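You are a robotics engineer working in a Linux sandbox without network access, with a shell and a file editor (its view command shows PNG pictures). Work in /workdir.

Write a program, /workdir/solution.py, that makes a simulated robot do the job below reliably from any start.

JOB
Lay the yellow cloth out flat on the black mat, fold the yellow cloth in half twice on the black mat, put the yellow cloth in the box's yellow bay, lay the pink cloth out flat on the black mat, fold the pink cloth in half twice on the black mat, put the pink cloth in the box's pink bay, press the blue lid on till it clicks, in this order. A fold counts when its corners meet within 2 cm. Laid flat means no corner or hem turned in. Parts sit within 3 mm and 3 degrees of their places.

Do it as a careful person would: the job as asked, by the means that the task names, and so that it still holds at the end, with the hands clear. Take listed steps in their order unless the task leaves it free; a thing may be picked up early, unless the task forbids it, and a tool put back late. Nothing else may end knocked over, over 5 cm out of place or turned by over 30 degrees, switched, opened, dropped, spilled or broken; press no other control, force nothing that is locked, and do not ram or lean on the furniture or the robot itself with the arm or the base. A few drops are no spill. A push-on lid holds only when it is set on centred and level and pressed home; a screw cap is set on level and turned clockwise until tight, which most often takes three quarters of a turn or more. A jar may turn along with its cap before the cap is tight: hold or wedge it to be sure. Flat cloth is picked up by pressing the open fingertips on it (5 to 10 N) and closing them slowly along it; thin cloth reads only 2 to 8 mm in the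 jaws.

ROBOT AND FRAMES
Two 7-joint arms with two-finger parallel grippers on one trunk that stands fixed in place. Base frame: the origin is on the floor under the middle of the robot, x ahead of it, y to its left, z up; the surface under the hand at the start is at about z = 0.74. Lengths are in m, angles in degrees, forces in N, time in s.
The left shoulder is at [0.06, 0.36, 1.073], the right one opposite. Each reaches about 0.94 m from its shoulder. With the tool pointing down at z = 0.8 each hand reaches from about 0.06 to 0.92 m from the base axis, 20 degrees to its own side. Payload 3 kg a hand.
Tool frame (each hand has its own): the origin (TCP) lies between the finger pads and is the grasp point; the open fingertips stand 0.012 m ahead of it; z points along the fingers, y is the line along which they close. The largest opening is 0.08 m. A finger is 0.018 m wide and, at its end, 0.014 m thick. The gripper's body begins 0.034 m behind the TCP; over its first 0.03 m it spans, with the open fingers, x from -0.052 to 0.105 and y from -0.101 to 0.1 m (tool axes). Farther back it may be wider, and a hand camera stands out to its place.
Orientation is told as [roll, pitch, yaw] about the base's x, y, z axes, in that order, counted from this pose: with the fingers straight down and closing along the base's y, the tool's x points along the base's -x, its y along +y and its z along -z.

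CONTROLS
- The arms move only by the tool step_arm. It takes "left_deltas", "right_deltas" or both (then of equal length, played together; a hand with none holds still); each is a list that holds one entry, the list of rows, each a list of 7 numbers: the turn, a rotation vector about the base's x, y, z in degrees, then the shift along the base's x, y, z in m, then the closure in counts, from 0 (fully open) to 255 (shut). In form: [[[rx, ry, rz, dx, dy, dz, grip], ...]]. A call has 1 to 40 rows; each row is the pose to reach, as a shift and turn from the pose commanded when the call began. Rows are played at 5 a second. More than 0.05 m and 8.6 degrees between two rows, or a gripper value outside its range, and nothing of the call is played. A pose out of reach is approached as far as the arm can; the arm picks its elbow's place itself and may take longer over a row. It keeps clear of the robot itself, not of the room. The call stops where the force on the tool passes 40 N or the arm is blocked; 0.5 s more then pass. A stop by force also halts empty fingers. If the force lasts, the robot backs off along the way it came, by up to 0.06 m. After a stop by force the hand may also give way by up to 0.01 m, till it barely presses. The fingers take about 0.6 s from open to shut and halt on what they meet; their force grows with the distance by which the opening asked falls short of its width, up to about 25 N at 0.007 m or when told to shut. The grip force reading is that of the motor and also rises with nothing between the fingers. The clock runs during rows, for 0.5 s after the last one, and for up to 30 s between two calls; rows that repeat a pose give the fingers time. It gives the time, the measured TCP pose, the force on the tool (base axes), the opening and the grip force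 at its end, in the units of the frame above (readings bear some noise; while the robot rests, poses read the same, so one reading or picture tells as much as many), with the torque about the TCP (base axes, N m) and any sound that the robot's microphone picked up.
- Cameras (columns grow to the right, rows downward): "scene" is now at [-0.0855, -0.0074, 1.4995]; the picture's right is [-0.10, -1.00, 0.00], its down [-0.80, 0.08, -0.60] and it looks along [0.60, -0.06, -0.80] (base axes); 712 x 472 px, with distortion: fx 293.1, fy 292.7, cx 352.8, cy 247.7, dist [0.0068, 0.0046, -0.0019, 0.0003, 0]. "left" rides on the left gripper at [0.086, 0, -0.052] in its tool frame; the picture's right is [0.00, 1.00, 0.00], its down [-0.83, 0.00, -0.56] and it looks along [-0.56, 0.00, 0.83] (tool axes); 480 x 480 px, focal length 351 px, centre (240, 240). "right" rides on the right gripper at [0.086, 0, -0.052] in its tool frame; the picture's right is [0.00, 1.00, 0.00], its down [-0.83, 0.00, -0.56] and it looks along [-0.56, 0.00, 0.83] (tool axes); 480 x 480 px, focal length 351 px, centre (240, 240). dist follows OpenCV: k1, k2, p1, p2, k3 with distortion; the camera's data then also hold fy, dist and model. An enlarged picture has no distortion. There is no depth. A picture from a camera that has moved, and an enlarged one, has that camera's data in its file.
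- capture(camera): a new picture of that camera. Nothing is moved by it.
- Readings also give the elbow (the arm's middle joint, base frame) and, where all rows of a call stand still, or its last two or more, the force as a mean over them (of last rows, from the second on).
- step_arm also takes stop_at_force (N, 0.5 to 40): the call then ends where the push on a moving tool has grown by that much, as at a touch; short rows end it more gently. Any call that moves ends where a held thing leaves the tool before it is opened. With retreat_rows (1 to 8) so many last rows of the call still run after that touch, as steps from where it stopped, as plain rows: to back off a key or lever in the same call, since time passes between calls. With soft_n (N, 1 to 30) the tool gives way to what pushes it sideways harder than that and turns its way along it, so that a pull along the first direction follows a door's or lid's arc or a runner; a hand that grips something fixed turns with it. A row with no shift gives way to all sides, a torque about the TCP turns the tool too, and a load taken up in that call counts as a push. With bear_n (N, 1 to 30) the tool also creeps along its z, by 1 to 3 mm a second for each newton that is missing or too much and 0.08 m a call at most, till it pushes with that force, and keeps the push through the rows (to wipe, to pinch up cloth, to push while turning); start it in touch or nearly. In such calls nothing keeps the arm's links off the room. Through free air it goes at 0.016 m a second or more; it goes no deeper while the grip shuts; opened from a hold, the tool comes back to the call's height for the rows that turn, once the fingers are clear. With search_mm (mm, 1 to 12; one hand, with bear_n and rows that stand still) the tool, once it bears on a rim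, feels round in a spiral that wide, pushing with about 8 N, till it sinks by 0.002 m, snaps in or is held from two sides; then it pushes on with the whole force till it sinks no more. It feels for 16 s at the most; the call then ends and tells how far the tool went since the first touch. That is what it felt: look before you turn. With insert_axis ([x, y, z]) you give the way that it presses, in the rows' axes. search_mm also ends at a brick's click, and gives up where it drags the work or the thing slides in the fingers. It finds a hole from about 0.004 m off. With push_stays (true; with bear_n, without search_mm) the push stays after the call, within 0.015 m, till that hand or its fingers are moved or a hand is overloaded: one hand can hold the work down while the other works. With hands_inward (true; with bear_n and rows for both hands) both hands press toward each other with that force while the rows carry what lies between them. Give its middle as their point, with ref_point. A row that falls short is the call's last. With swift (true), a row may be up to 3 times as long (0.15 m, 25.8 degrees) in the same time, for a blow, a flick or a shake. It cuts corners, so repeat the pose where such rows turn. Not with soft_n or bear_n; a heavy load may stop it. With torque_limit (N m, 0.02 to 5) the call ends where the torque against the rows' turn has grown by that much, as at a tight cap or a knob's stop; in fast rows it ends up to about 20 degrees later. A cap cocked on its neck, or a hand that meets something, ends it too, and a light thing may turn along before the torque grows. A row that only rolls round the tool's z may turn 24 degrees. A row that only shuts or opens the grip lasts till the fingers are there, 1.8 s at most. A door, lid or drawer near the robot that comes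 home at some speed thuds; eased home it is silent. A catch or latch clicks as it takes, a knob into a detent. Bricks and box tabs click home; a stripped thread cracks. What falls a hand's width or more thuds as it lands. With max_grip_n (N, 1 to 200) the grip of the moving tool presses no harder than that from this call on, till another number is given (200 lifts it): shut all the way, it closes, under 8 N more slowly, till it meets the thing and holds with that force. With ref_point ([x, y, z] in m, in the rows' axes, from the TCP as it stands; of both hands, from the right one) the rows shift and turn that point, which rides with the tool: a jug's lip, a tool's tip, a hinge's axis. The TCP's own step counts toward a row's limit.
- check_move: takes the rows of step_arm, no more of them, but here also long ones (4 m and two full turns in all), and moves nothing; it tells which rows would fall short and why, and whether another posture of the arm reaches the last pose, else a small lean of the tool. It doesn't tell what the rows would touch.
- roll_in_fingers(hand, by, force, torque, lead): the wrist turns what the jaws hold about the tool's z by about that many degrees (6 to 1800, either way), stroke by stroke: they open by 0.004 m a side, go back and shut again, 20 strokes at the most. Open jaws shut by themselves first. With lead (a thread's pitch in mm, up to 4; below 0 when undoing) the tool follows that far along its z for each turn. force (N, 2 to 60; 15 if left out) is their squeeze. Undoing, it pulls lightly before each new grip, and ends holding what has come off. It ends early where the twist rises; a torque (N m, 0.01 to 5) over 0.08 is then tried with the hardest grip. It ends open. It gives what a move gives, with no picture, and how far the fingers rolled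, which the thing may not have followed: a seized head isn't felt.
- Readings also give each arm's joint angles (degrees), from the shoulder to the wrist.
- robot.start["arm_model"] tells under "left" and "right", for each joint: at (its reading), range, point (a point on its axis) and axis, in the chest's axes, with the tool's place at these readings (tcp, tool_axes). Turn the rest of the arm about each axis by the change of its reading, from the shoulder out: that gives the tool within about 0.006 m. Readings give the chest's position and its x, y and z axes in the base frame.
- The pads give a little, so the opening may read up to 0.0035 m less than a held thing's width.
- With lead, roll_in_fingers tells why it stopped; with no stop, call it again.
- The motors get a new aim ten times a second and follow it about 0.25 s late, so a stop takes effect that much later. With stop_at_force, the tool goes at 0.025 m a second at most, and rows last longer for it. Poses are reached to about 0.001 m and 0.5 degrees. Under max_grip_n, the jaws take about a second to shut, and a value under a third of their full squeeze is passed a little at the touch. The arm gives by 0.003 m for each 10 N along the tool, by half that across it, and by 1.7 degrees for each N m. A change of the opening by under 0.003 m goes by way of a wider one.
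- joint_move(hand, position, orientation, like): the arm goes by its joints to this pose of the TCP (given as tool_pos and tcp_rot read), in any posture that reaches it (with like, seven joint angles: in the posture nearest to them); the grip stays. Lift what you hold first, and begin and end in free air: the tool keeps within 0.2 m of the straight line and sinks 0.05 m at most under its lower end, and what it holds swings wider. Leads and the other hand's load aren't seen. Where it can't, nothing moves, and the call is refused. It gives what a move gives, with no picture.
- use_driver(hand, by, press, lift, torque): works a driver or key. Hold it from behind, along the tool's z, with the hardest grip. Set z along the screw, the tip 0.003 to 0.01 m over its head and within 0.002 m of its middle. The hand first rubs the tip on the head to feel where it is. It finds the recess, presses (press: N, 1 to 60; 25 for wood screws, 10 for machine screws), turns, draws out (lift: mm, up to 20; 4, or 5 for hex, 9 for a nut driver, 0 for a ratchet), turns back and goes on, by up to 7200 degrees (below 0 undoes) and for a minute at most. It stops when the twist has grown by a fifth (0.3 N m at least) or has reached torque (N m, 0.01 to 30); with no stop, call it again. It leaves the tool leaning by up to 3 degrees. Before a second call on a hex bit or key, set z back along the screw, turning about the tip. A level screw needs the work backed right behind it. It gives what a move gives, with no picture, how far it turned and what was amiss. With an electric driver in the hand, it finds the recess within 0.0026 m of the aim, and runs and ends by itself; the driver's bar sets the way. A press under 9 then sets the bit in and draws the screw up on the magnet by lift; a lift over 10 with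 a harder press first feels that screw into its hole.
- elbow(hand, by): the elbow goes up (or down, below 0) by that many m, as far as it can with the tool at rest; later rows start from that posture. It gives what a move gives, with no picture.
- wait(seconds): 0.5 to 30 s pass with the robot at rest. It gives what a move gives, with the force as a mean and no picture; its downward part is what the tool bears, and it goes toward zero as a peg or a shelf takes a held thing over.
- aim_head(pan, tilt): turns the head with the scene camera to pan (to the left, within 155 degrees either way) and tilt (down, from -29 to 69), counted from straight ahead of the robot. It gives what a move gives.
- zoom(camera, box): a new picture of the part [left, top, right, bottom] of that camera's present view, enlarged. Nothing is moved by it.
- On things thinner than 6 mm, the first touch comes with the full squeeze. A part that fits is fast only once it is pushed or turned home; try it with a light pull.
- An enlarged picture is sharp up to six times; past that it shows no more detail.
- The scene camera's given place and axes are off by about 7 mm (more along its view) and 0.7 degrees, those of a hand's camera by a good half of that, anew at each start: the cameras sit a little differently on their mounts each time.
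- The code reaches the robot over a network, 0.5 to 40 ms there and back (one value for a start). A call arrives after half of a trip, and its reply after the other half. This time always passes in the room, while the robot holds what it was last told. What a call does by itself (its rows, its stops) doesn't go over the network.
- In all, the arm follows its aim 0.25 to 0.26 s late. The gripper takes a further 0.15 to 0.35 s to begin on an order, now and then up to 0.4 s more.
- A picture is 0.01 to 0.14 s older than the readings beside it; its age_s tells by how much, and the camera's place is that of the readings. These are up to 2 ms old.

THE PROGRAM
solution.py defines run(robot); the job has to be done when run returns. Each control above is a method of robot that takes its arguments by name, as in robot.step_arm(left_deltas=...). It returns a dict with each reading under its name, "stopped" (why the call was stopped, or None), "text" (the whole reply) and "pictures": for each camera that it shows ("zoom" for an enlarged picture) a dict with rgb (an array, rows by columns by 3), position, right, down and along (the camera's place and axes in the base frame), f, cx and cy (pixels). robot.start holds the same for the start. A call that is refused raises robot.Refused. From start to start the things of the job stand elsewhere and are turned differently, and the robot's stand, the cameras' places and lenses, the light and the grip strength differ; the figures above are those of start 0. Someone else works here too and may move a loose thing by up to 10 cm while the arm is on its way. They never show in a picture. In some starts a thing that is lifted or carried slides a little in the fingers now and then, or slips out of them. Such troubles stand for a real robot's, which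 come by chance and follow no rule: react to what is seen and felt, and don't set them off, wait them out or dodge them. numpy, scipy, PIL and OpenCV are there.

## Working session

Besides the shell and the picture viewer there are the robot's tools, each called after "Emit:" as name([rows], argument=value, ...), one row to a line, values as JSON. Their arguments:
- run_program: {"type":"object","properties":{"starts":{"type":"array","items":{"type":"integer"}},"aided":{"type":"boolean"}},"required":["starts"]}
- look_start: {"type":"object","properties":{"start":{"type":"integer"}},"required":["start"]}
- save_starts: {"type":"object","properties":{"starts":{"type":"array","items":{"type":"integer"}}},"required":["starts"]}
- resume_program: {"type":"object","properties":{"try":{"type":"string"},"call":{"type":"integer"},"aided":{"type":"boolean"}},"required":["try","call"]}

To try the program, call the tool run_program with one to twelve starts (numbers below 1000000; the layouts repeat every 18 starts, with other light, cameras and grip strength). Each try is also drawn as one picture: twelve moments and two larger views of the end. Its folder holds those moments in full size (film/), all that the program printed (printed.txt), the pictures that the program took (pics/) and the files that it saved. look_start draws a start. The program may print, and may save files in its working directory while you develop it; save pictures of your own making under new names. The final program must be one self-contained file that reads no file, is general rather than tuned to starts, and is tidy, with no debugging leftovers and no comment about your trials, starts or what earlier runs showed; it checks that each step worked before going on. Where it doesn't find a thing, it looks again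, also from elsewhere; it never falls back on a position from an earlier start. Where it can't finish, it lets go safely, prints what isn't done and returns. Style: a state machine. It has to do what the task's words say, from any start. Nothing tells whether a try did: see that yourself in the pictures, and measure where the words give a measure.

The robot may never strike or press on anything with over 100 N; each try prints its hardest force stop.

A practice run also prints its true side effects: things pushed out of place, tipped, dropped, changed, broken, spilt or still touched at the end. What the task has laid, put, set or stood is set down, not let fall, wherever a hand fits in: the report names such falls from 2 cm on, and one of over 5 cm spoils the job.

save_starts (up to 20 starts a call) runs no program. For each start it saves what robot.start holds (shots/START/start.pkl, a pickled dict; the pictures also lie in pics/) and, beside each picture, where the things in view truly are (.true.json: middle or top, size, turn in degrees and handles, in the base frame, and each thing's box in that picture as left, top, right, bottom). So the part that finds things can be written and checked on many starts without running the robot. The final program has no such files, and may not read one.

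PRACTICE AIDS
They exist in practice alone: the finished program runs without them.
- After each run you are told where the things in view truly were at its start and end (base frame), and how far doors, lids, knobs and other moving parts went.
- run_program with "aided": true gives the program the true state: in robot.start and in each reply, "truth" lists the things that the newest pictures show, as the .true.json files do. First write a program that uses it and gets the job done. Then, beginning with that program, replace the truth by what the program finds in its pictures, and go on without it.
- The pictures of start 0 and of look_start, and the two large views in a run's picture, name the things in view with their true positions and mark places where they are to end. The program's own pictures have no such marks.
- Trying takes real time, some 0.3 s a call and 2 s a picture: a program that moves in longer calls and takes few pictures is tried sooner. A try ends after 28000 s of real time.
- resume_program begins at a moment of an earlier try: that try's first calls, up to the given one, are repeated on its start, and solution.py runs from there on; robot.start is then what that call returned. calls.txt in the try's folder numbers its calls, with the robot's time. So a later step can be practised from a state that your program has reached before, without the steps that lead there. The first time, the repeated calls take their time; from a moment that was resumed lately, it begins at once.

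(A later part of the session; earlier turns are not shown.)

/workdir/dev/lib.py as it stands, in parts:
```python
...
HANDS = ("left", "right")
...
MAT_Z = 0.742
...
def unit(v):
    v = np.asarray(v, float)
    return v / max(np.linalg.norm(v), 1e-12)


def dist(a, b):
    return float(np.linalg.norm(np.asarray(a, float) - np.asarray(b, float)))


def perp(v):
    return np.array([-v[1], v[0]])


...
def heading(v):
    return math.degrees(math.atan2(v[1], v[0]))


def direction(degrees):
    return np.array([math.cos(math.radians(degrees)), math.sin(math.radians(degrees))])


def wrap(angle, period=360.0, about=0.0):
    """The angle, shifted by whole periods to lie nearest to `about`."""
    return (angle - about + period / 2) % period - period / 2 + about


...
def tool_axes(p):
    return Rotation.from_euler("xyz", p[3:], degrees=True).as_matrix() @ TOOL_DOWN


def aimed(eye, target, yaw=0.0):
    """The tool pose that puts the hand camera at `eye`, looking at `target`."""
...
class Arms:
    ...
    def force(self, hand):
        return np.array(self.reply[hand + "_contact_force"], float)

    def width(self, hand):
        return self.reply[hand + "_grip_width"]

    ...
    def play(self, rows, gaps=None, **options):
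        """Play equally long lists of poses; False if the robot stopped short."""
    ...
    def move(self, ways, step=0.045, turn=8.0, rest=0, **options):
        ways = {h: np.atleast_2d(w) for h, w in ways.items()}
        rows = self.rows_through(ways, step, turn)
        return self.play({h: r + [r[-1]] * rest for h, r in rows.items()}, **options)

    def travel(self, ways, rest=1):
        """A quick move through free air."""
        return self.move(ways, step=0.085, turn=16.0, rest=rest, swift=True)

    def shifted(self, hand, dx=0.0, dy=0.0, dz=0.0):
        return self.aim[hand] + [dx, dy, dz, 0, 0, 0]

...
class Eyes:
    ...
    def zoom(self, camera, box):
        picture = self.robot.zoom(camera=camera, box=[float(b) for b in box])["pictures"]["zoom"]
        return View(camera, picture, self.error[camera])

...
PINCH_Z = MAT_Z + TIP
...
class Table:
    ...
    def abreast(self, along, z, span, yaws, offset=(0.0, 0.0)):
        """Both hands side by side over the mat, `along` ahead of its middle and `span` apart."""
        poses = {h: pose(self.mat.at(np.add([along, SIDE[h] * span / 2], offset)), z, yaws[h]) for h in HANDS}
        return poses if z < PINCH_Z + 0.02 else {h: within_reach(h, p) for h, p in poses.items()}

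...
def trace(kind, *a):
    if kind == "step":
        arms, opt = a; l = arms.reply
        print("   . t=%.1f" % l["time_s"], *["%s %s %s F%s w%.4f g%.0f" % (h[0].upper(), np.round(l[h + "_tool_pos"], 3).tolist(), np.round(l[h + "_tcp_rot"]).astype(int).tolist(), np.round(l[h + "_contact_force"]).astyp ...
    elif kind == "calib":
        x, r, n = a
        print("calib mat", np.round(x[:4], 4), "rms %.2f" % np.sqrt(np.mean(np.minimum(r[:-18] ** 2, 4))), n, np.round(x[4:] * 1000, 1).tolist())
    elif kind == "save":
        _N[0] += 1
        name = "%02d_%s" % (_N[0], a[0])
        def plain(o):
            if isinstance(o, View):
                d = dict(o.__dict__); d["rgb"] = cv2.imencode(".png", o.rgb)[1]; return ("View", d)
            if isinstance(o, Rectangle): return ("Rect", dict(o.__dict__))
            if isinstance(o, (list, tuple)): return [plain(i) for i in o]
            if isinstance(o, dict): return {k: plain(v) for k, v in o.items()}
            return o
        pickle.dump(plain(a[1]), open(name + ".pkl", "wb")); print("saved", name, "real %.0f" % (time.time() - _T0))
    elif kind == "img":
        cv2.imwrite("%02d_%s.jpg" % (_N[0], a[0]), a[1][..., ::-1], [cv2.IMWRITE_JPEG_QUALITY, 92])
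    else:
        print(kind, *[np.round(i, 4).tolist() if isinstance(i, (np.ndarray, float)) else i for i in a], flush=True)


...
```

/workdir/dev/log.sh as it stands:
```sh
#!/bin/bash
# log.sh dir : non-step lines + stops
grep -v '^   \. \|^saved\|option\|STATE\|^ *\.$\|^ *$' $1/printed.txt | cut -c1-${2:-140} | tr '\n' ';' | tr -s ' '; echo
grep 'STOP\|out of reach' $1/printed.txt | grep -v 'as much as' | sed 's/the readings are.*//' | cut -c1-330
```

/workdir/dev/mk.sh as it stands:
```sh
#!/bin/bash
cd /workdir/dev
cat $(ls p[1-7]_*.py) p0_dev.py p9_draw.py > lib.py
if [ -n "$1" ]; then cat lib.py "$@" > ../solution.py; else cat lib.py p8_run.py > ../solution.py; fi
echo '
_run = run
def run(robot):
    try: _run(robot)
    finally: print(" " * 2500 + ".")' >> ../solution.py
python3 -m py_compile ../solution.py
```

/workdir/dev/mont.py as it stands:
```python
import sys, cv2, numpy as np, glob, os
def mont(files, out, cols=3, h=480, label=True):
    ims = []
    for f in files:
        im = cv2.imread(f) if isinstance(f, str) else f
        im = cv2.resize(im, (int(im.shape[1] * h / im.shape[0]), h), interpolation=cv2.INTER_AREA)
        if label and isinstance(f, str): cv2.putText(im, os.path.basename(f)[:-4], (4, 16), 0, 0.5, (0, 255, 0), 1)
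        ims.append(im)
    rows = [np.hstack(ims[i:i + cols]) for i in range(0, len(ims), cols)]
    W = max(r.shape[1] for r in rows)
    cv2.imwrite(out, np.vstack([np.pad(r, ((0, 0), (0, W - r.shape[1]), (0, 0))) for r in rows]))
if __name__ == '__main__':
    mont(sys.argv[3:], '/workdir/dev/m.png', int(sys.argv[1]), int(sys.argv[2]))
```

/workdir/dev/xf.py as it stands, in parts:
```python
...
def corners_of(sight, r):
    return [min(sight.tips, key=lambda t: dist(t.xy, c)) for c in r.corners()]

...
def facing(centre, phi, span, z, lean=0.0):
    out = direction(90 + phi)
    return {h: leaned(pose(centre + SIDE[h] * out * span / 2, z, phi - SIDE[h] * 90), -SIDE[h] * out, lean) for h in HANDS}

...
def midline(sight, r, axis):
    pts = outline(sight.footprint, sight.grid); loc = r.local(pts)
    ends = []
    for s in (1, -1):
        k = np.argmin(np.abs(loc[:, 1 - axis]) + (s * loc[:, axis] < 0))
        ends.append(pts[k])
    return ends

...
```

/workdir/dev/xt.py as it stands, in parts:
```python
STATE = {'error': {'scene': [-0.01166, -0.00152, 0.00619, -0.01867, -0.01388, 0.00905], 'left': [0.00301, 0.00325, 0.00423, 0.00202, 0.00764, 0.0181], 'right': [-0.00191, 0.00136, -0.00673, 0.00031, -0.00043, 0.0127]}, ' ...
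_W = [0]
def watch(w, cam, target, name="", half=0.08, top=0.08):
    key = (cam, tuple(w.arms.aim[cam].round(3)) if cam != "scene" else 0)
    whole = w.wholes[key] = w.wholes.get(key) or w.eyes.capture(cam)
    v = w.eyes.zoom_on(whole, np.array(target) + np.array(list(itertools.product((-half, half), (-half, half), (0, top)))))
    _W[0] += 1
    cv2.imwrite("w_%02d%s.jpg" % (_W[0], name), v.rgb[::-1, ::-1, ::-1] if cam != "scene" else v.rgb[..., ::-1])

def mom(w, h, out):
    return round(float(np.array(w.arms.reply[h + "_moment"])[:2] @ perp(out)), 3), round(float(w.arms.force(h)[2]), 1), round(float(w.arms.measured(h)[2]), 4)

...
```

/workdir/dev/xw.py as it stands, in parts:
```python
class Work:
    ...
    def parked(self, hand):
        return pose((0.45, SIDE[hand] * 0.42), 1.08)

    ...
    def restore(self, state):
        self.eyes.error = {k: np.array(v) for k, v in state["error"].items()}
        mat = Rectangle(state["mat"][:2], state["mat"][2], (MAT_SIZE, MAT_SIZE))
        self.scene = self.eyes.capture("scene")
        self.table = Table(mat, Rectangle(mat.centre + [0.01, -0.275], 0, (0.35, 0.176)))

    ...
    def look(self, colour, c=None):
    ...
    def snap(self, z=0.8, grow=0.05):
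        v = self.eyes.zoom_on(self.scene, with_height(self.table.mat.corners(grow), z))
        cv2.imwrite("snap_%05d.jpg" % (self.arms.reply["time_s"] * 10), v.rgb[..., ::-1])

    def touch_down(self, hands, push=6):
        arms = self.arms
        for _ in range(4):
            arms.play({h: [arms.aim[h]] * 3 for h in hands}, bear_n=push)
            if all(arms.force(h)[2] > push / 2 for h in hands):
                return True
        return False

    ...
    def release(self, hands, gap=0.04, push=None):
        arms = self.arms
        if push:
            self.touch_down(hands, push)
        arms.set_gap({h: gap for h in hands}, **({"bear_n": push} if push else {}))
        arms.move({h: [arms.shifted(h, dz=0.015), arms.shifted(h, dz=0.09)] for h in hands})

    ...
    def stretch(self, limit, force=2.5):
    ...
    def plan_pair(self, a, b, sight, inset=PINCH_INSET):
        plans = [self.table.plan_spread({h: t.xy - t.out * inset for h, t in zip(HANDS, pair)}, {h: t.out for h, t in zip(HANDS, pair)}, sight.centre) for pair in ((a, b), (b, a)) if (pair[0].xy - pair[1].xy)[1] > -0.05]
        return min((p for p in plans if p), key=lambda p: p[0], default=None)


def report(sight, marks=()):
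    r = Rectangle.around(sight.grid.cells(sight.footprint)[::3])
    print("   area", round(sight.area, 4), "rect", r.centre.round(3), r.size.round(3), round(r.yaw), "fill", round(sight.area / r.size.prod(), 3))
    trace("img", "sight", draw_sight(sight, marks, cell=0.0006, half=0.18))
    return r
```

View /workdir/dev/m.png

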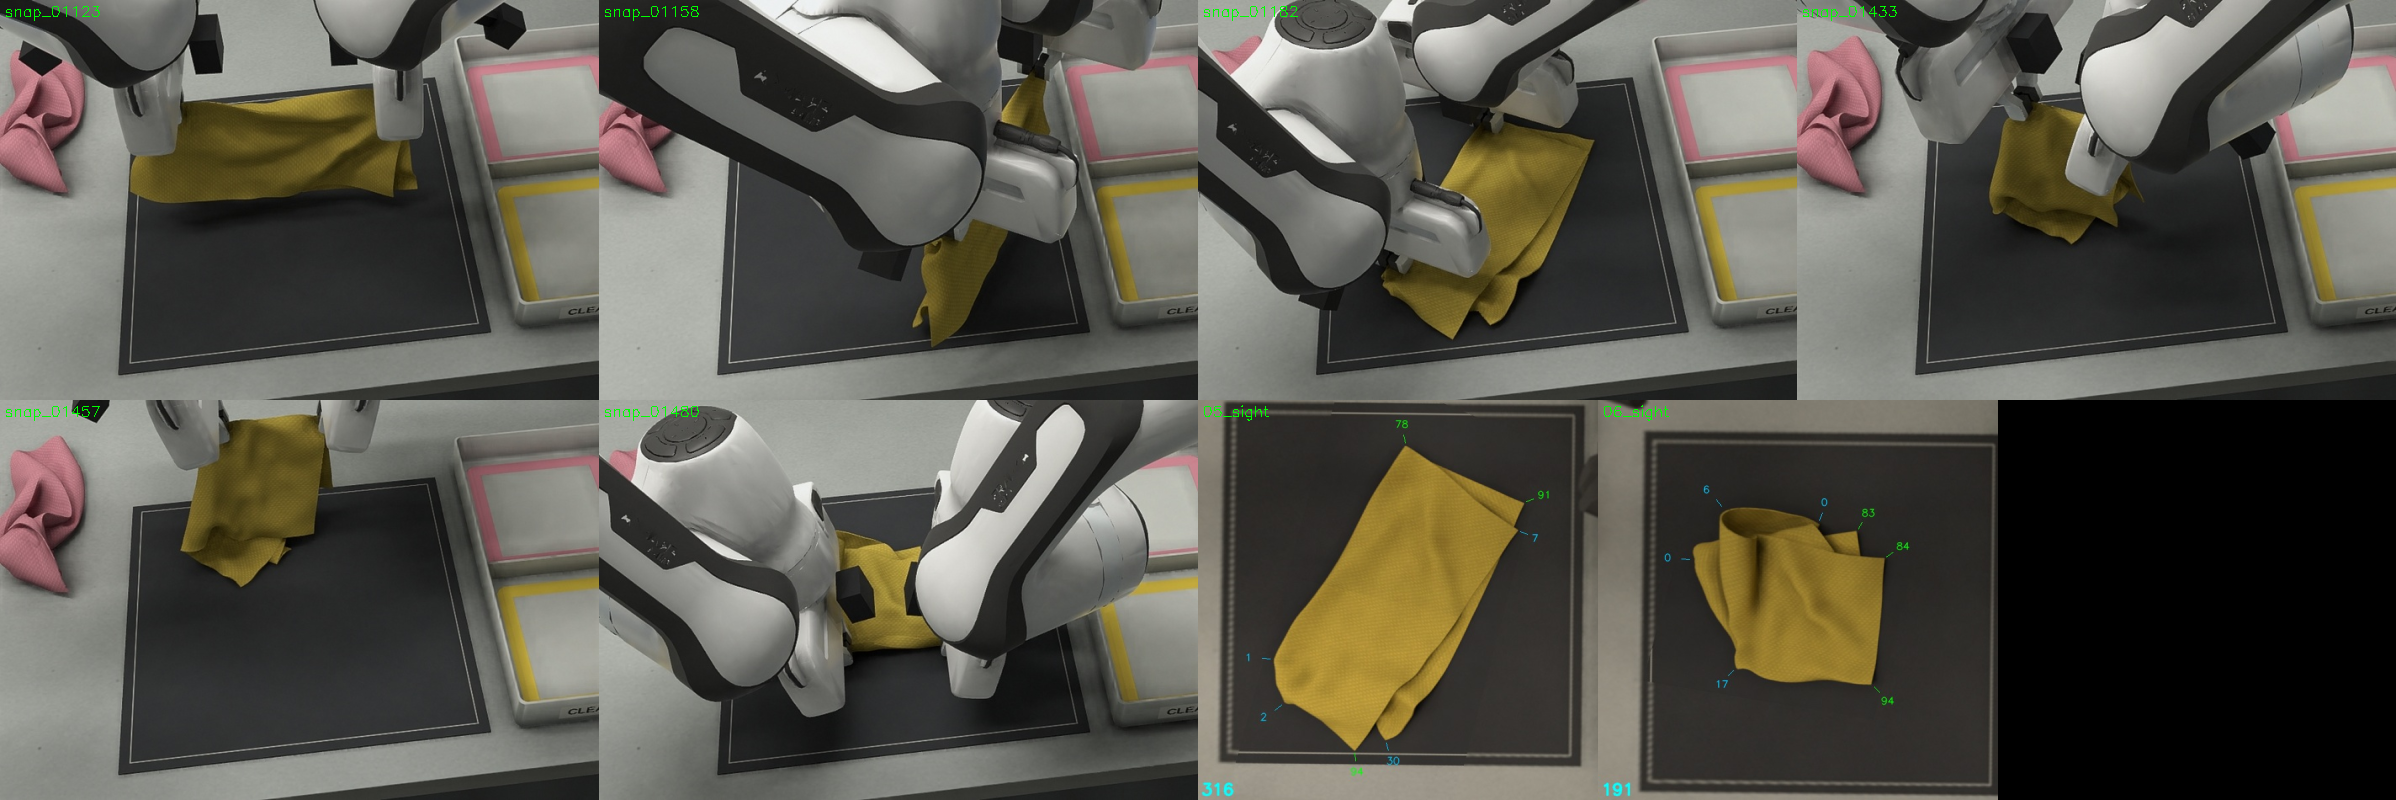

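```bash
cd /workdir/dev; grep -A9 'TRIAL b' ../runs/016_start5/printed.txt | cut -c1-90; cat > e14.py <<'EOF'
def pinch2(w, poses, gap=0.036, push=6, step=0.006):
    arms = w.arms
    for h in poses: arms.gap[h] = gap
    ways = {h: [p + [0, 0, 0.075, 0, 0, 0]] for h, p in poses.items()}
    for h in HANDS:
        if h not in poses: ways[h] = [w.parked(h)]
    arms.travel(ways, rest=0)
    arms.play({h: [p + [0, 0, dz, 0, 0, 0] for dz in (0.045, 0.024, 0.012, 0.005)] for h, p in poses.items()})
    w.touch_down(poses, push)
    print("  moment", [mom(w, h, tool_axes(p)[:2, 1]) for h, p in poses.items()])
    for _ in range(4):
        now = max(arms.width(h) for h in poses)
        gaps = list(np.linspace(now, 0, max(2, round(now / step) + 1))[1:])
        if arms.play({h: [arms.aim[h]] * len(gaps) for h in poses}, {h: gaps for h in poses}, bear_n=push): break
    print("   widths", [arms.width(h) for h in poses])

def hang_fold2(w, ends, insets, half, phi1, way, gap=0.036, low=0.008):
    arms = w.arms
    (a, ia), (b, ib) = sorted(zip(ends, insets), key=lambda p: -p[0][1])
    u = unit(a - b); a = a - u * ia; b = b + u * ib
    phi, span, centre = wrap(heading(a - b) - 90), dist(a, b), (a + b) / 2
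    lean = 15 if span < 0.15 else 0
    print("FOLD phi", round(phi), "span", round(span, 3))
    pinch2(w, facing(centre, phi, span, PINCH_Z + 0.009 * math.sin(math.radians(lean)), lean), gap)
    go = way * direction(phi1); c = w.table.mat.centre
    top = PINCH_Z + half + 0.02
    arms.move({h: facing(centre, phi, span, top, lean)[h] for h in HANDS}, step=0.03)
    w.snap()
    start = c - go * (half / 2 + 0.05)
    seq = [facing(centre + (start - centre) * k / 6, phi + (phi1 - phi) * k / 6, span, top, lean) for k in range(1, 7)]
    arms.move({h: [s[h] for s in seq] for h in HANDS}, rest=3)
    w.snap()
    seq = [facing(c + go * (half / 2 - 0.018), phi1, span, PINCH_Z + 0.012 + low, lean), facing(c + go * (half / 2 - 0.006), phi1, span, PINCH_Z + low, lean)]
    arms.move({h: [s[h] for s in seq] for h in HANDS}, step=0.025)
    w.snap()
    w.release(HANDS, gap=0.03)

def run(robot):
    w = Work(robot); w.restore(STATE); w.wholes = {}; arms = w.arms
    s = w.look("yellow"); r = report(s)
    ends = sorted(midline(s, r, int(np.argmin(r.size))), key=lambda p: -p[1])
    hang_fold2(w, ends, (0.012, 0.008), 0.12, 0, -1)
    s = w.look("yellow"); r = report(s)
    arms.travel({"left": w.parked("left"), "right": aimed([*(r.centre + direction(-45) * 0.22), MAT_Z + 0.13], [*r.centre, MAT_Z], 135)})
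    watch(w, "right", [*r.centre, MAT_Z], half=0.06, top=0.02)
EOF
./mk.sh xw.py xf.py xs.py xt.py e14.py
```

```text
TRIAL b
   . t=147.5 L [0.594, -0.071, 0.809] [-1, 0, -74] F[0, 1, 0] w0.0782 g0 R [0.618, -0.23, 
   . t=148.6 L [0.594, -0.071, 0.757] [-1, 0, -74] F[0, 0, 1] w0.0783 g0 R [0.618, -0.231,
   . t=149.7 L [0.593, -0.071, 0.756] [0, 0, -74] F[0, 0, 3] w0.0783 g0 R [0.618, -0.231, 
  moment (-0.141, 3.1, 0.7563)
   . t=152.1 L [0.594, -0.071, 0.756] [-1, 0, -74] F[0, 0, 4] w0.0387 g1 R [0.618, -0.231,
  width 0.0387 (-0.026, 3.5, 0.7561)
   . t=159.6 L [0.593, -0.071, 0.756] [0, 0, -74] F[0, 1, 3] w0.0041 g43 R [0.618, -0.231,
  width 0.0041 (-0.041, 3.0, 0.7562)
   . t=160.7 L [0.589, -0.057, 0.805] [0, 0, -74] F[0, 0, 0] w0.0041 g43 R [0.618, -0.231,
```

Emit:
resume_program(try="010_start5", call=96)

```text
start 5: the program ran to its end; ended at 160 s after 33 calls; force stops 0; side effects: none; picture: runs/017_start5/film.png
truly, at the start (base frame, m): yellow cloth middle [0.465, 0.298, 0.761]; black mat top [0.545, 0.02, 0.742], turned -90.0 degrees; box's yellow bay top [0.467, -0.255, 0.744], turned -90.0 degrees; pink cloth middle [0.687, 0.281, 0.758]; box's pink bay top [0.642, -0.255, 0.744], turned -90.0 degrees; blue lid middle [0.563, -0.49, 0.757], turned 86.0 degrees; grey wipe box middle [0.555, -0.255, 0.76], turned -90.0 degrees
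truly, at the end (base frame, m): yellow cloth middle [0.544, 0.031, 0.749]; black mat top [0.545, 0.02, 0.742], turned -90.0 degrees; box's yellow bay top [0.467, -0.255, 0.744], turned -90.0 degrees; pink cloth middle [0.687, 0.281, 0.758]; box's pink bay top [0.642, -0.255, 0.744], turned -90.0 degrees; blue lid middle [0.563, -0.49, 0.757], turned 86.0 degrees; grey wipe box middle [0.555, -0.255, 0.76], turned -90.0 degrees; folded work t-shirt middle [0.575, 0.678, 0.769], turned -89.0 degrees; folded work t-shirt middle [0.571, 0.668, 0.749], turned -91.0 degrees
                                                                                                                                                                                                                                                                                                                                                                                                                                                                                                                                                                                                                                                                                                                                                                                                                                                                                                                                                                                                                                                                                                                                                                                                                                                                                                                                                                                                                                                                                                                                                                                                                                                                                                                                                                                                                                                                                              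                                                                                                                                                                                                                                                                                                                                                                                                                                                                                                                                                                                                                                                                                                    .
```

```bash
cd /workdir/dev; R=../runs/017_start5; ./log.sh $R 400; python3 mont.py 3 500 $R/01_sight.jpg $R/snap*.jpg $R/02_sight.jpg $R/w_*.jpg
```

```text
 area 0.0329 rect [0.527 0.026] [0.264 0.138] -34 fill 0.902;FOLD phi -34 span 0.113; moment [(-0.0, 6.5, 0.758), (0.019, 4.7, 0.7576)]; widths [0.0022, 0.0016]; area 0.0168 rect [0.549 0.028] [0.131 0.141] 1 fill 0.911;
```

View /workdir/dev/m.png

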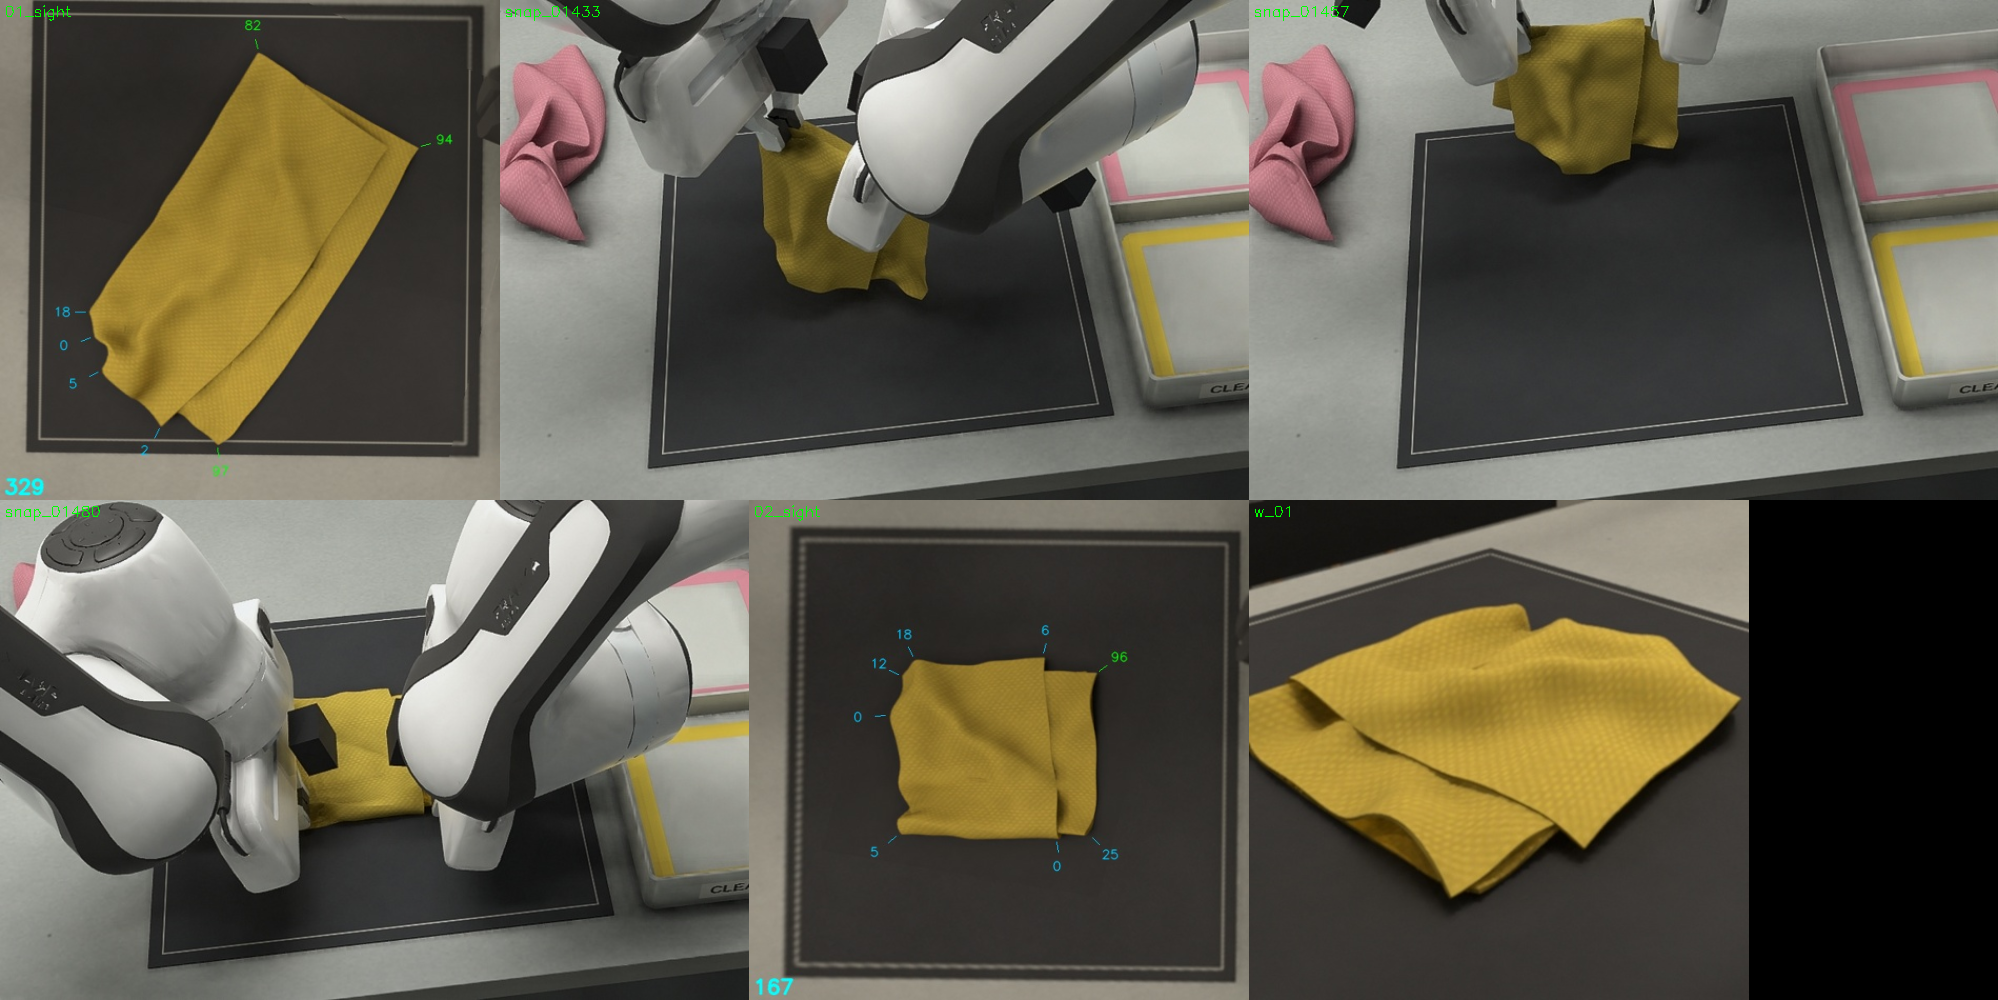

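```bash
cd /workdir/dev; for k in 5 4; do ./log.sh ../runs/010_start$k 60 | head -1; done; python3 mont.py 6 330 $(ls ../runs/010_start5/*sight.jpg | head -4) $(ls ../runs/010_start4/*sight.jpg | head -8)
```

```text
calib mat [ 0.5455 0.0205 -0.0115 0.3103] rms 0.21 [100, 9; area 0.0146 rect [0.461 0.309] [0.177 0.123] -39 fill 0.6;CYCLE 0 drag; widths [0.0028]; area 0.0218 rect [0.574 0.02 ] [0.132 0.286] 29 fill 0.57;CYCLE 1 spread; push None; widths [0.0028, 0.0025]; span 0.28160783014681956 True; area 0.0273 rect [0.519 0.028] [0.171 0.269] -1 fill 0.59;CYCLE 2 spread; push None; widths [0.0026, 0.0025]; span 0.20360245578086725 True; area 0.051 rect [0.553 0.025] [0.245 0.233] -4 fill 0.891;FLAT 3;FOLD phi -4 span 0.193; widths [0.0034, 0.0029]; area 0.0317 rect [0.527 0.022] [0.271 0.134] -31 fill 0.8;FOLD phi -31 span 0.105; widths [0.0026, 0.0025]; area 0.0192 rect [0.56 0.047] [0.155 0.164] -5 fill 0.75;
calib mat [0.6454 0.0688 0.0025 0.3082] rms 0.30 [100, 100, ; area 0.0161 rect [0.574 0.37 ] [0.223 0.109] -38 fill 0.6;CYCLE 0 drag; widths [0.0028]; area 0.026 rect [0.669 0.07 ] [0.153 0.337] 16 fill 0.503;CYCLE 1 drag; widths [0.003]; area 0.0282 rect [0.667 0.076] [0.142 0.336] 44 fill 0.59;CYCLE 2 drag; widths [0.003]; area 0.0323 rect [0.669 0.065] [0.172 0.331] 11 fill 0.56;CYCLE 3 drag; widths [0.004]; area 0.0212 rect [0.647 0.038] [0.108 0.291] 34 fill 0.67;CYCLE 4 drag; widths [0.0027]; area 0.029 rect [0.638 0.057] [0.149 0.36 ] 40 fill 0.541;CYCLE 5 spread; push None; widths [0.0028, 0.0004]; span 0.3 False; area 0.0255 rect [0.691 0.139] [0.325 0.128] 8 fill 0.614;CYCLE 6 drag; widths [0.0025]; area 0.0275 rect [0.642 0.073] [0.151 0.347] 10 fill 0.52;CYCLE 7 spread; push None; widths [0.0025, 0.0018]; span 0.20080159361917424 True; area 0.0476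 rect [0.645 0.051] [0.247 0.229] -2 fill 0.84;CYCLE 8 spread; push None; widths [0.0027, 0.0025]; span 0.2001024987350233 True;
```

View /workdir/dev/m.png

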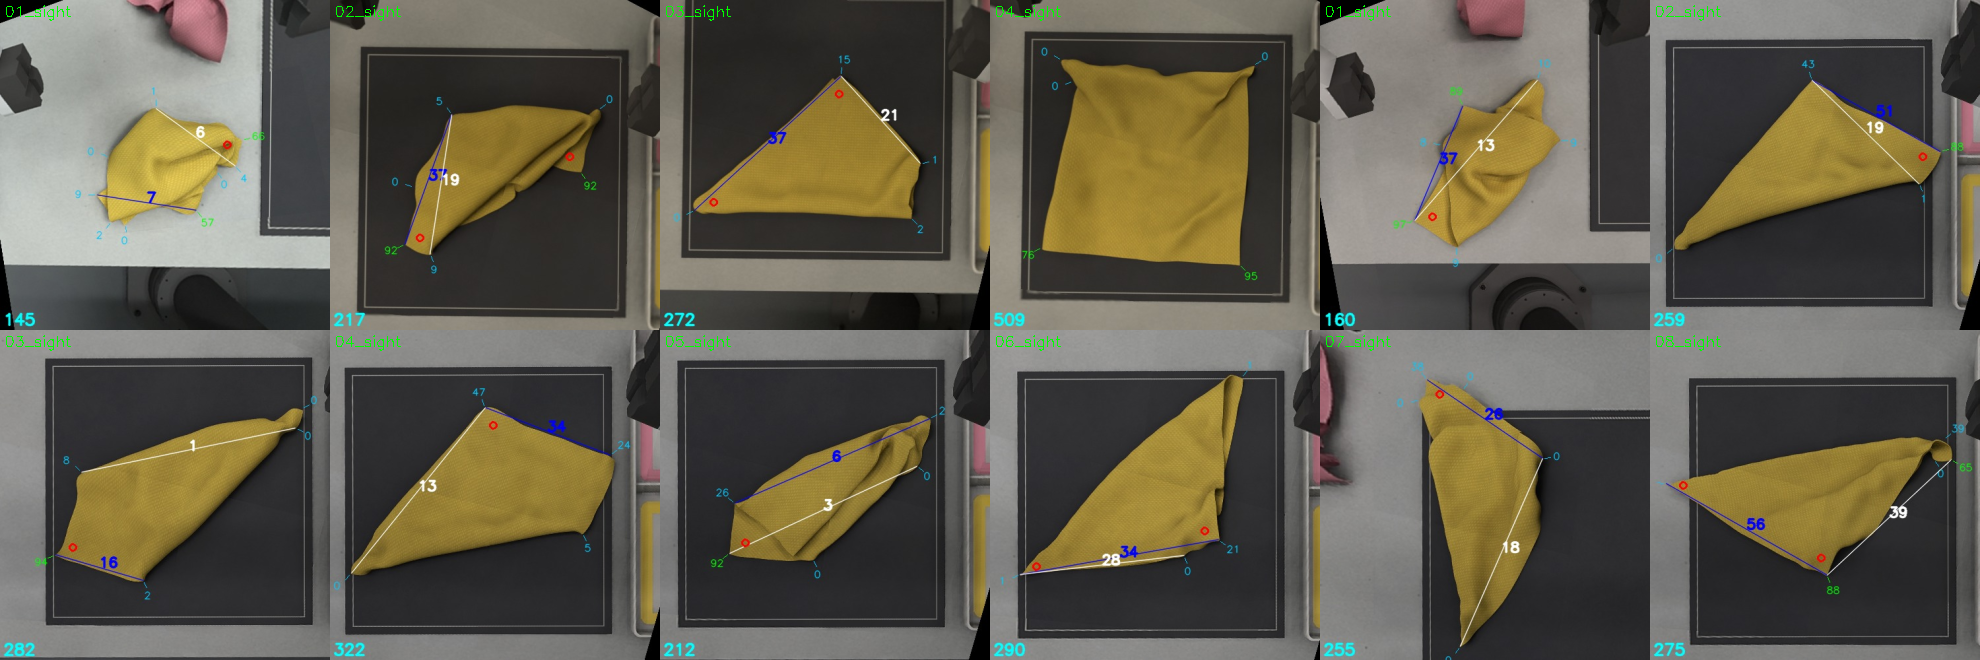

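```bash
cd /workdir/dev; sed -n '1,/^def run/p' e14.py | head -n -1 > xh.py; cat > e15.py <<'EOF'
def relay2(w, s, a, b, gap, inset, push, wide):
    arms, table = w.arms, w.table
    _, pinches, way, yaws, offset = w.plan_pair(a, b, s, inset)
    pinch2(w, pinches, gap)
    span = dist(pinches["left"][:2], pinches["right"][:2]) - 0.004
    up = table.abreast(-0.19 * way, 1.02, span, yaws, offset)
    arms.move({h: [arms.shifted(h, dz=0.1), up[h]] for h in HANDS})
    span = min((w.stretch(0.3, 1.5) or span) - 0.004, 0.26)
    seq = [table.abreast(-0.18 * way, 0.995, span, yaws, offset), table.abreast(0.085 * way, PINCH_Z + 0.018, span, yaws, offset), table.abreast(0.1 * way, PINCH_Z + 0.006, span, yaws, offset)]
    arms.move({h: [q[h] for q in seq] for h in HANDS})
    w.touch_down(HANDS, push)
    def pics(n):
        for h in HANDS:
            _W[0] += 1
            cv2.imwrite("w_%02d%s.jpg" % (_W[0], n), w.eyes.zoom(h, [120, 170, 360, 410]).rgb[..., ::-1])
    pics("a")
    arms.play({h: [arms.aim[h]] for h in HANDS}, {h: [wide] for h in HANDS}, bear_n=push)
    pics("b")
    arms.move({h: [arms.shifted(h, dz=0.015), arms.shifted(h, dz=0.09)] for h in HANDS})
    return way

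def run(robot):
    w = Work(robot); w.restore(STATE); w.wholes = {}; arms = w.arms
    way = 1
    for gap, inset, push, wide in ((0.03, 0.028, 5, 0.036), (0.024, 0.024, 5, 0.03), (0.03, 0.032, 3, 0.05)):
        s = w.look("yellow"); r = report(s); cs = corners_of(s, r)
        a, b = (cs[1], cs[2]) if way > 0 else (cs[0], cs[3])
        way = relay2(w, s, a, b, gap, inset, push, wide); print("way", way)
    s = w.look("yellow"); r = report(s)
EOF
./mk.sh xw.py xf.py xs.py xt.py xh.py e15.py
```

```text
(no output)
```

Emit:
resume_program(try="010_start5", call=72)

```text
start 5: the program crashed; ended at 124 s after 34 calls; force stops 0; side effects: none; picture: runs/018_start5/film.png
truly, at the start (base frame, m): yellow cloth middle [0.465, 0.298, 0.761]; black mat top [0.545, 0.02, 0.742], turned -90.0 degrees; box's yellow bay top [0.467, -0.255, 0.744], turned -90.0 degrees; pink cloth middle [0.687, 0.281, 0.758]; box's pink bay top [0.642, -0.255, 0.744], turned -90.0 degrees; blue lid middle [0.563, -0.49, 0.757], turned 86.0 degrees; grey wipe box middle [0.555, -0.255, 0.76], turned -90.0 degrees
truly, at the end (base frame, m): yellow cloth middle [0.592, 0.089, 0.752]; black mat top [0.545, 0.02, 0.742], turned -90.0 degrees; box's yellow bay top [0.467, -0.255, 0.744], turned -90.0 degrees; pink cloth middle [0.687, 0.281, 0.758]; box's pink bay top [0.642, -0.255, 0.744], turned -90.0 degrees; blue lid middle [0.563, -0.49, 0.757], turned 86.0 degrees; grey wipe box middle [0.555, -0.255, 0.76], turned -90.0 degrees
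                                                                                                                                                                                                                                                                                                                                                                                                                                                                                                                                                                                                                                                                                                                                                                                                                                                                                                                                                                                                                                                                                                                                                                                                                                                                                                                                                                                                                                                                                                                                                                                                                                                                                                                                                                                                                                                                                                                                 .
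Traceback (most recent call last):
  File "solution.py", line 1246, in run
    try: _run(robot)
         ~~~~^^^^^^^
  File "solution.py", line 1241, in run
    way = relay2(w, s, a, b, gap, inset, push, wide); print("way", way)
  File "solution.py", line 1216, in relay2
    _, pinches, way, yaws, offset = w.plan_pair(a, b, s, inset)
    ^^^^^^^^^^^^^^^^^^^^^^^^^^^^^
TypeError: cannot unpack non-iterable NoneType object
```

```bash
cd /workdir/dev; R=../runs/018_start5; ./log.sh $R 400; python3 mont.py 5 380 $R/w_0[1-4]*.jpg $R/02_sight.jpg $R/w_0[5-8]*.jpg $R/03_sight.jpg $R/w_09*.jpg $R/w_1*.jpg $R/04_sight.jpg
```

```text
Traceback (most recent call last):
  File "/workdir/dev/mont.py", line 13, in <module>
    mont(sys.argv[3:], '/workdir/dev/m.png', int(sys.argv[1]), int(sys.argv[2]))
    ~~~~^^^^^^^^^^^^^^^^^^^^^^^^^^^^^^^^^^^^^^^^^^^^^^^^^^^^^^^^^^^^^^^^^^^^^^^^
  File "/workdir/dev/mont.py", line 6, in mont
    im = cv2.resize(im, (int(im.shape[1] * h / im.shape[0]), h), interpolation=cv2.INTER_AREA)
                             ^^^^^^^^
AttributeError: 'NoneType' object has no attribute 'shape'
```

View /workdir/dev/m.png

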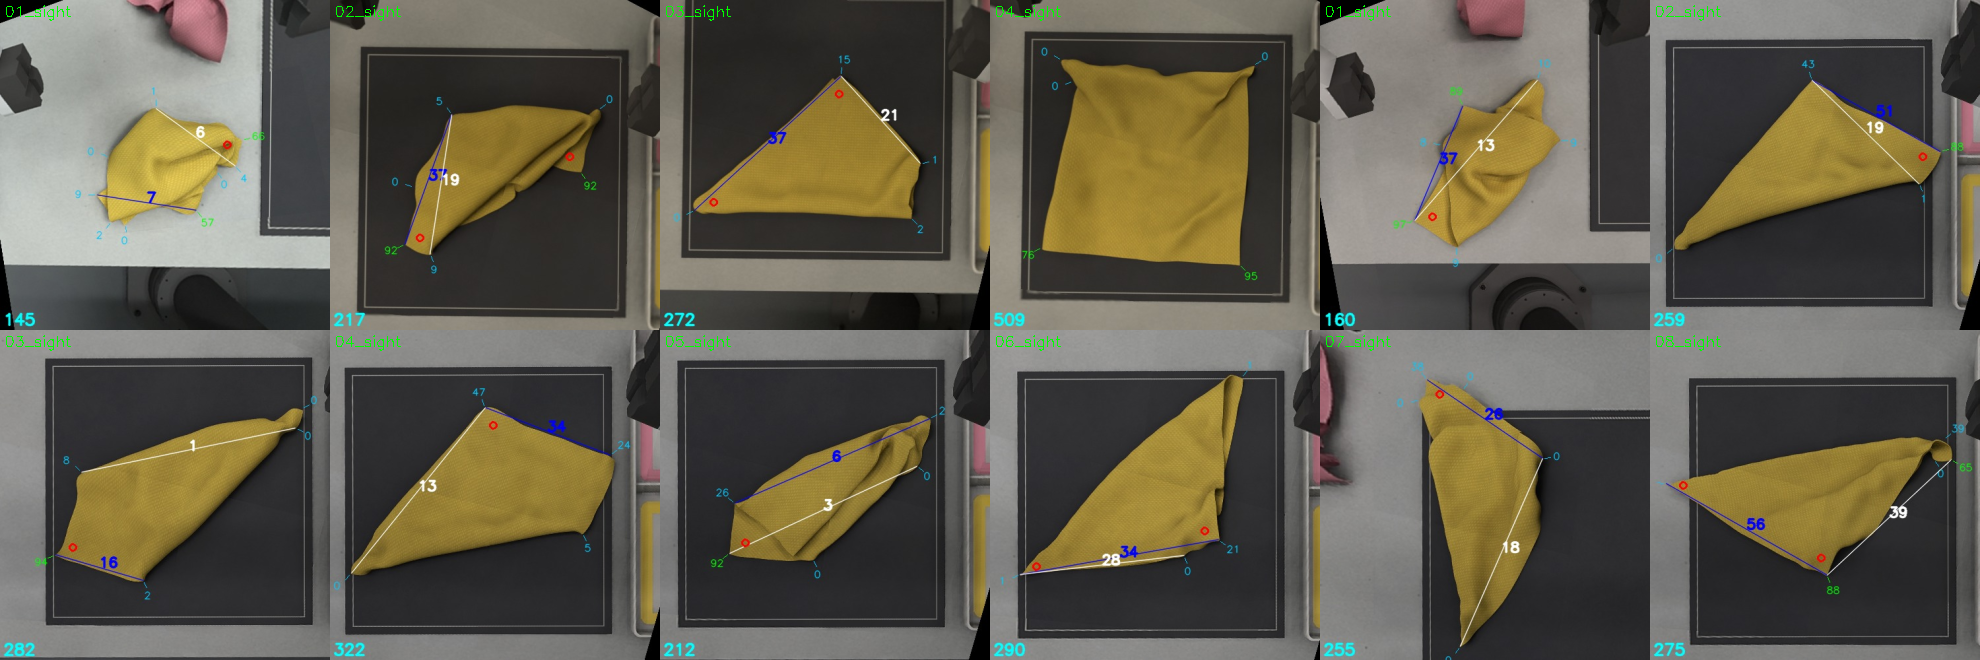

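```bash
cd /workdir/dev; grep '^   \. \|moment' ../runs/018_start5/printed.txt | head -9 | cut -c1-170; cat > e16.py <<'EOF'
def lever(w, h):
    y = tool_axes(w.arms.aim[h])[:2, 1]
    f = w.arms.force(h)[2]
    return -float(np.array(w.arms.reply[h + "_moment"])[:2] @ perp(y)) / max(f, 1)

def own(w, h, n):
    _W[0] += 1
    cv2.imwrite("w_%02d%s.jpg" % (_W[0], n), w.eyes.zoom(h, [130, 170, 350, 390]).rgb[..., ::-1])

def ptrial(w, poses, gap, push, mode, pics=True):
    arms = w.arms
    for h in poses: arms.gap[h] = gap
    arms.move({h: [p + [0, 0, dz, 0, 0, 0] for dz in (0.02, 0.01, 0.004)] for h, p in poses.items()})
    w.touch_down(poses, push)
    t0 = arms.reply["time_s"]
    print("TRIAL", gap, push, mode, [(round(lever(w, h) * 1000), round(float(arms.force(h)[2]), 1), round(float(arms.aim[h][2]), 4)) for h in poses])
    if pics: own(w, "right", "a")
    if mode == "steps":
        gaps = list(np.linspace(gap, 0, round(gap / 0.006) + 1)[1:])
    else:
        gaps = [0.0]
    ok = arms.play({h: [arms.aim[h]] * len(gaps) for h in poses}, {h: gaps for h in poses}, bear_n=push)
    print("  ->", ok, [arms.width(h) for h in poses], [arms.reply[h + "_grip_force"] for h in poses], round(arms.reply["time_s"] - t0, 1))
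    if pics: own(w, "right", "b")
    arms.play({h: [arms.aim[h]] for h in poses}, {h: [gap] for h in poses}, bear_n=push)
    arms.move({h: arms.shifted(h, dz=0.02) for h in poses})

def run(robot):
    w = Work(robot); w.restore(STATE); w.wholes = {}; arms = w.arms
    s = w.look("yellow"); r = report(s); cs = corners_of(s, r)
    for gap, inset, push, mode in ((0.03, 0.03, 6, "steps"), (0.03, 0.03, 10, "steps"), (0.03, 0.03, 10, "one"), (0.04, 0.035, 6, "one"), (0.04, 0.035, 10, "steps"), (0.04, 0.035, 10, "one")):
        poses = w.plan_pair(cs[1], cs[2], s, inset)[1]
        if arms.aim["left"][2] > 0.9: arms.travel({h: p + [0, 0, 0.07, 0, 0, 0] for h, p in poses.items()})
        ptrial(w, poses, gap, push, mode)
    s = w.look("yellow"); r = report(s)
EOF
./mk.sh xw.py xf.py xs.py xt.py xh.py e16.py
```

```text
   . t=104.0 L [0.464, 0.121, 0.828] [0, 0, -59] F[0, 0, 0] w0.0298 g0 R [0.444, -0.062, 0.829] [0, 0, 77] F[1, 0, 0] w0.0296 g0 {'swift': True} 
   . t=105.3 L [0.464, 0.121, 0.758] [0, 0, -58] F[1, -1, 0] w0.0298 g0 R [0.444, -0.062, 0.759] [0, 0, 77] F[0, 0, 0] w0.0296 g0  
   . t=106.4 L [0.464, 0.121, 0.756] [0, 0, -58] F[-1, -1, 4] w0.0297 g0 R [0.444, -0.062, 0.756] [0, 0, 77] F[-2, -2, 7] w0.0296 g0 {'bear_n': 6} 
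  moment [(-0.102, 3.8, 0.7563), (0.067, 7.1, 0.7558)]
   . t=109.3 L [0.464, 0.121, 0.756] [0, 0, -58] F[1, 0, 4] w0.0020 g43 R [0.444, -0.061, 0.756] [0, 0, 77] F[-1, 2, 5] w0.0000 g33 {'bear_n': 6} 
   . t=112.2 L [0.735, 0.109, 1.019] [0, 0, -46] F[0, 0, 0] w0.0020 g43 R [0.735, -0.074, 1.016] [0, 0, 80] F[0, 1, 0] w0.0000 g33  
   . t=115.1 L [0.736, 0.168, 1.018] [0, 0, -46] F[0, 0, 0] w0.0020 g43 R [0.734, -0.132, 1.018] [0, 0, 79] F[0, 0, 0] w0.0000 g33 {'stop_at_force': 1.5} 
   . t=117.8 L [0.447, 0.11, 0.76] [0, 0, -46] F[2, 0, 2] w0.0020 g43 R [0.444, -0.067, 0.758] [0, 0, 79] F[1, 1, 1] w0.0000 g33  
   . t=119.0 L [0.446, 0.11, 0.758] [0, 0, -46] F[1, -1, 3] w0.0020 g43 R [0.445, -0.067, 0.754] [0, 0, 79] F[-2, -3, 6] w0.0000 g34 {'bear_n': 5} 
```

Emit:
resume_program(try="010_start5", call=72)

```text
start 5: the program ran to its end; ended at 152 s after 70 calls; force stops 5, the hardest at 40 N; side effects: none; picture: runs/019_start5/film.png
truly, at the start (base frame, m): yellow cloth middle [0.465, 0.298, 0.761]; black mat top [0.545, 0.02, 0.742], turned -90.0 degrees; box's yellow bay top [0.467, -0.255, 0.744], turned -90.0 degrees; pink cloth middle [0.687, 0.281, 0.758]; box's pink bay top [0.642, -0.255, 0.744], turned -90.0 degrees; blue lid middle [0.563, -0.49, 0.757], turned 86.0 degrees; grey wipe box middle [0.555, -0.255, 0.76], turned -90.0 degrees
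truly, at the end (base frame, m): yellow cloth middle [0.548, 0.03, 0.748]; black mat top [0.545, 0.02, 0.742], turned -90.0 degrees; box's yellow bay top [0.467, -0.255, 0.744], turned -90.0 degrees; pink cloth middle [0.687, 0.281, 0.758]; box's pink bay top [0.642, -0.255, 0.744], turned -90.0 degrees; blue lid middle [0.563, -0.49, 0.757], turned 86.0 degrees; grey wipe box middle [0.555, -0.255, 0.76], turned -90.0 degrees
                                                                                                                                                                                                                                                                                                                                                                                                                                                                                                                                                                                                                                                                                                                                                                                                                                                                                                                                                                                                                                                                                                                                                                                                                                                                                                                                                                                                                                                                                                                                                                                                                                                                                                                                                                                                                                                                                                                                                                                                                                               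                                                                                                                                                                                                                                                                                                                                                                                                                                                                                                                                                   .
```

```bash
cd /workdir/dev; R=../runs/019_start5; ./log.sh $R 400; python3 mont.py 7 280 $R/01_sight.jpg $R/w_*.jpg $R/02_sight.jpg
```

```text
 area 0.0488 rect [0.551 0.023] [0.244 0.229] -4 fill 0.875;TRIAL 0.03 6 steps [(33, 3.7, 0.7566), (-8, 20.5, 0.7556)]; -> True [0.002, 0.0003] [42.9, 30.8] 1.7;TRIAL 0.03 10 steps [(-5, 0.4, 0.7575), (19, 1.3, 0.7562)]; -> True [0.0022, 0.0] [42.8, 33.1] 2.0;TRIAL 0.03 10 one [(17, 10.4, 0.7566), (2, 14.3, 0.7558)]; -> True [0.0022, 0.0] [43.4, 33.4] 1.5;TRIAL 0.04 6 one [(24, 5.4, 0.7566), (-14, 9.4, 0.7559)]; -> True [0.0024, 0.0023] [42.9, 42.1] 1.3;TRIAL 0.04 10 steps [(24, 15.0, 0.7566), (-2, 9.6, 0.7559)]; -> True [0.0022, 0.0025] [43.2, 42.9] 2.2;TRIAL 0.04 10 one [(13, 20.2, 0.7562), (8, 11.8, 0.7556)]; -> False [0.0029, 0.0022] [15.2, 42.7] 4.3; area 0.0505 rect [0.549 0.023] [0.242 0.236] -4 fill 0.886;
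   . t=114.3 L [0.466, 0.12, 0.757] [0, 0, -56] F[1, 0, 1] w0.0301 g0 R [0.446, -0.062, 0.756] [0, 0, 77] F[0, 0, 2] w0.0301 g0 {'bear_n': 10} STOP:stopped in row 2 (right hand): the force on the tool passed its limit at 40 N (
   . t=116.3 L [0.466, 0.12, 0.758] [1, 0, -56] F[1, 0, 0] w0.0301 g0 R [0.446, -0.062, 0.756] [0, 0, 77] F[1, 0, 1] w0.0301 g0 {'bear_n': 10} STOP:stopped in row 3 (left hand): the force on the tool passed its limit at 40 N (
   . t=141.7 L [0.468, 0.116, 0.757] [0, 0, -56] F[0, -1, 1] w0.0391 g0 R [0.451, -0.058, 0.756] [0, 0, 76] F[-2, -1, 7] w0.0402 g0 {'bear_n': 10} STOP:stopped in row 3 (right hand): the force on the tool passed its limit at 40 N (
   . t=142.4 L [0.468, 0.116, 0.757] [0, 0, -56] F[0, -1, 1] w0.0391 g0 R [0.45, -0.058, 0.756] [0, 0, 77] F[-1, -1, 4] w0.0404 g0 {'bear_n': 10} STOP:stopped in row 1 (right hand): the force on the tool passed its limit at 40 N (
   . t=147.8 L [0.47, 0.116, 0.757] [0, 0, -56] F[0, 0, 0] w0.0029 g15 R [0.45, -0.057, 0.757] [0, 0, 77] F[0, 0, 2] w0.0022 g43 {'bear_n': 10} STOP:stopped in row 1 (right hand): the force on the tool passed its limit at 40 N (
```

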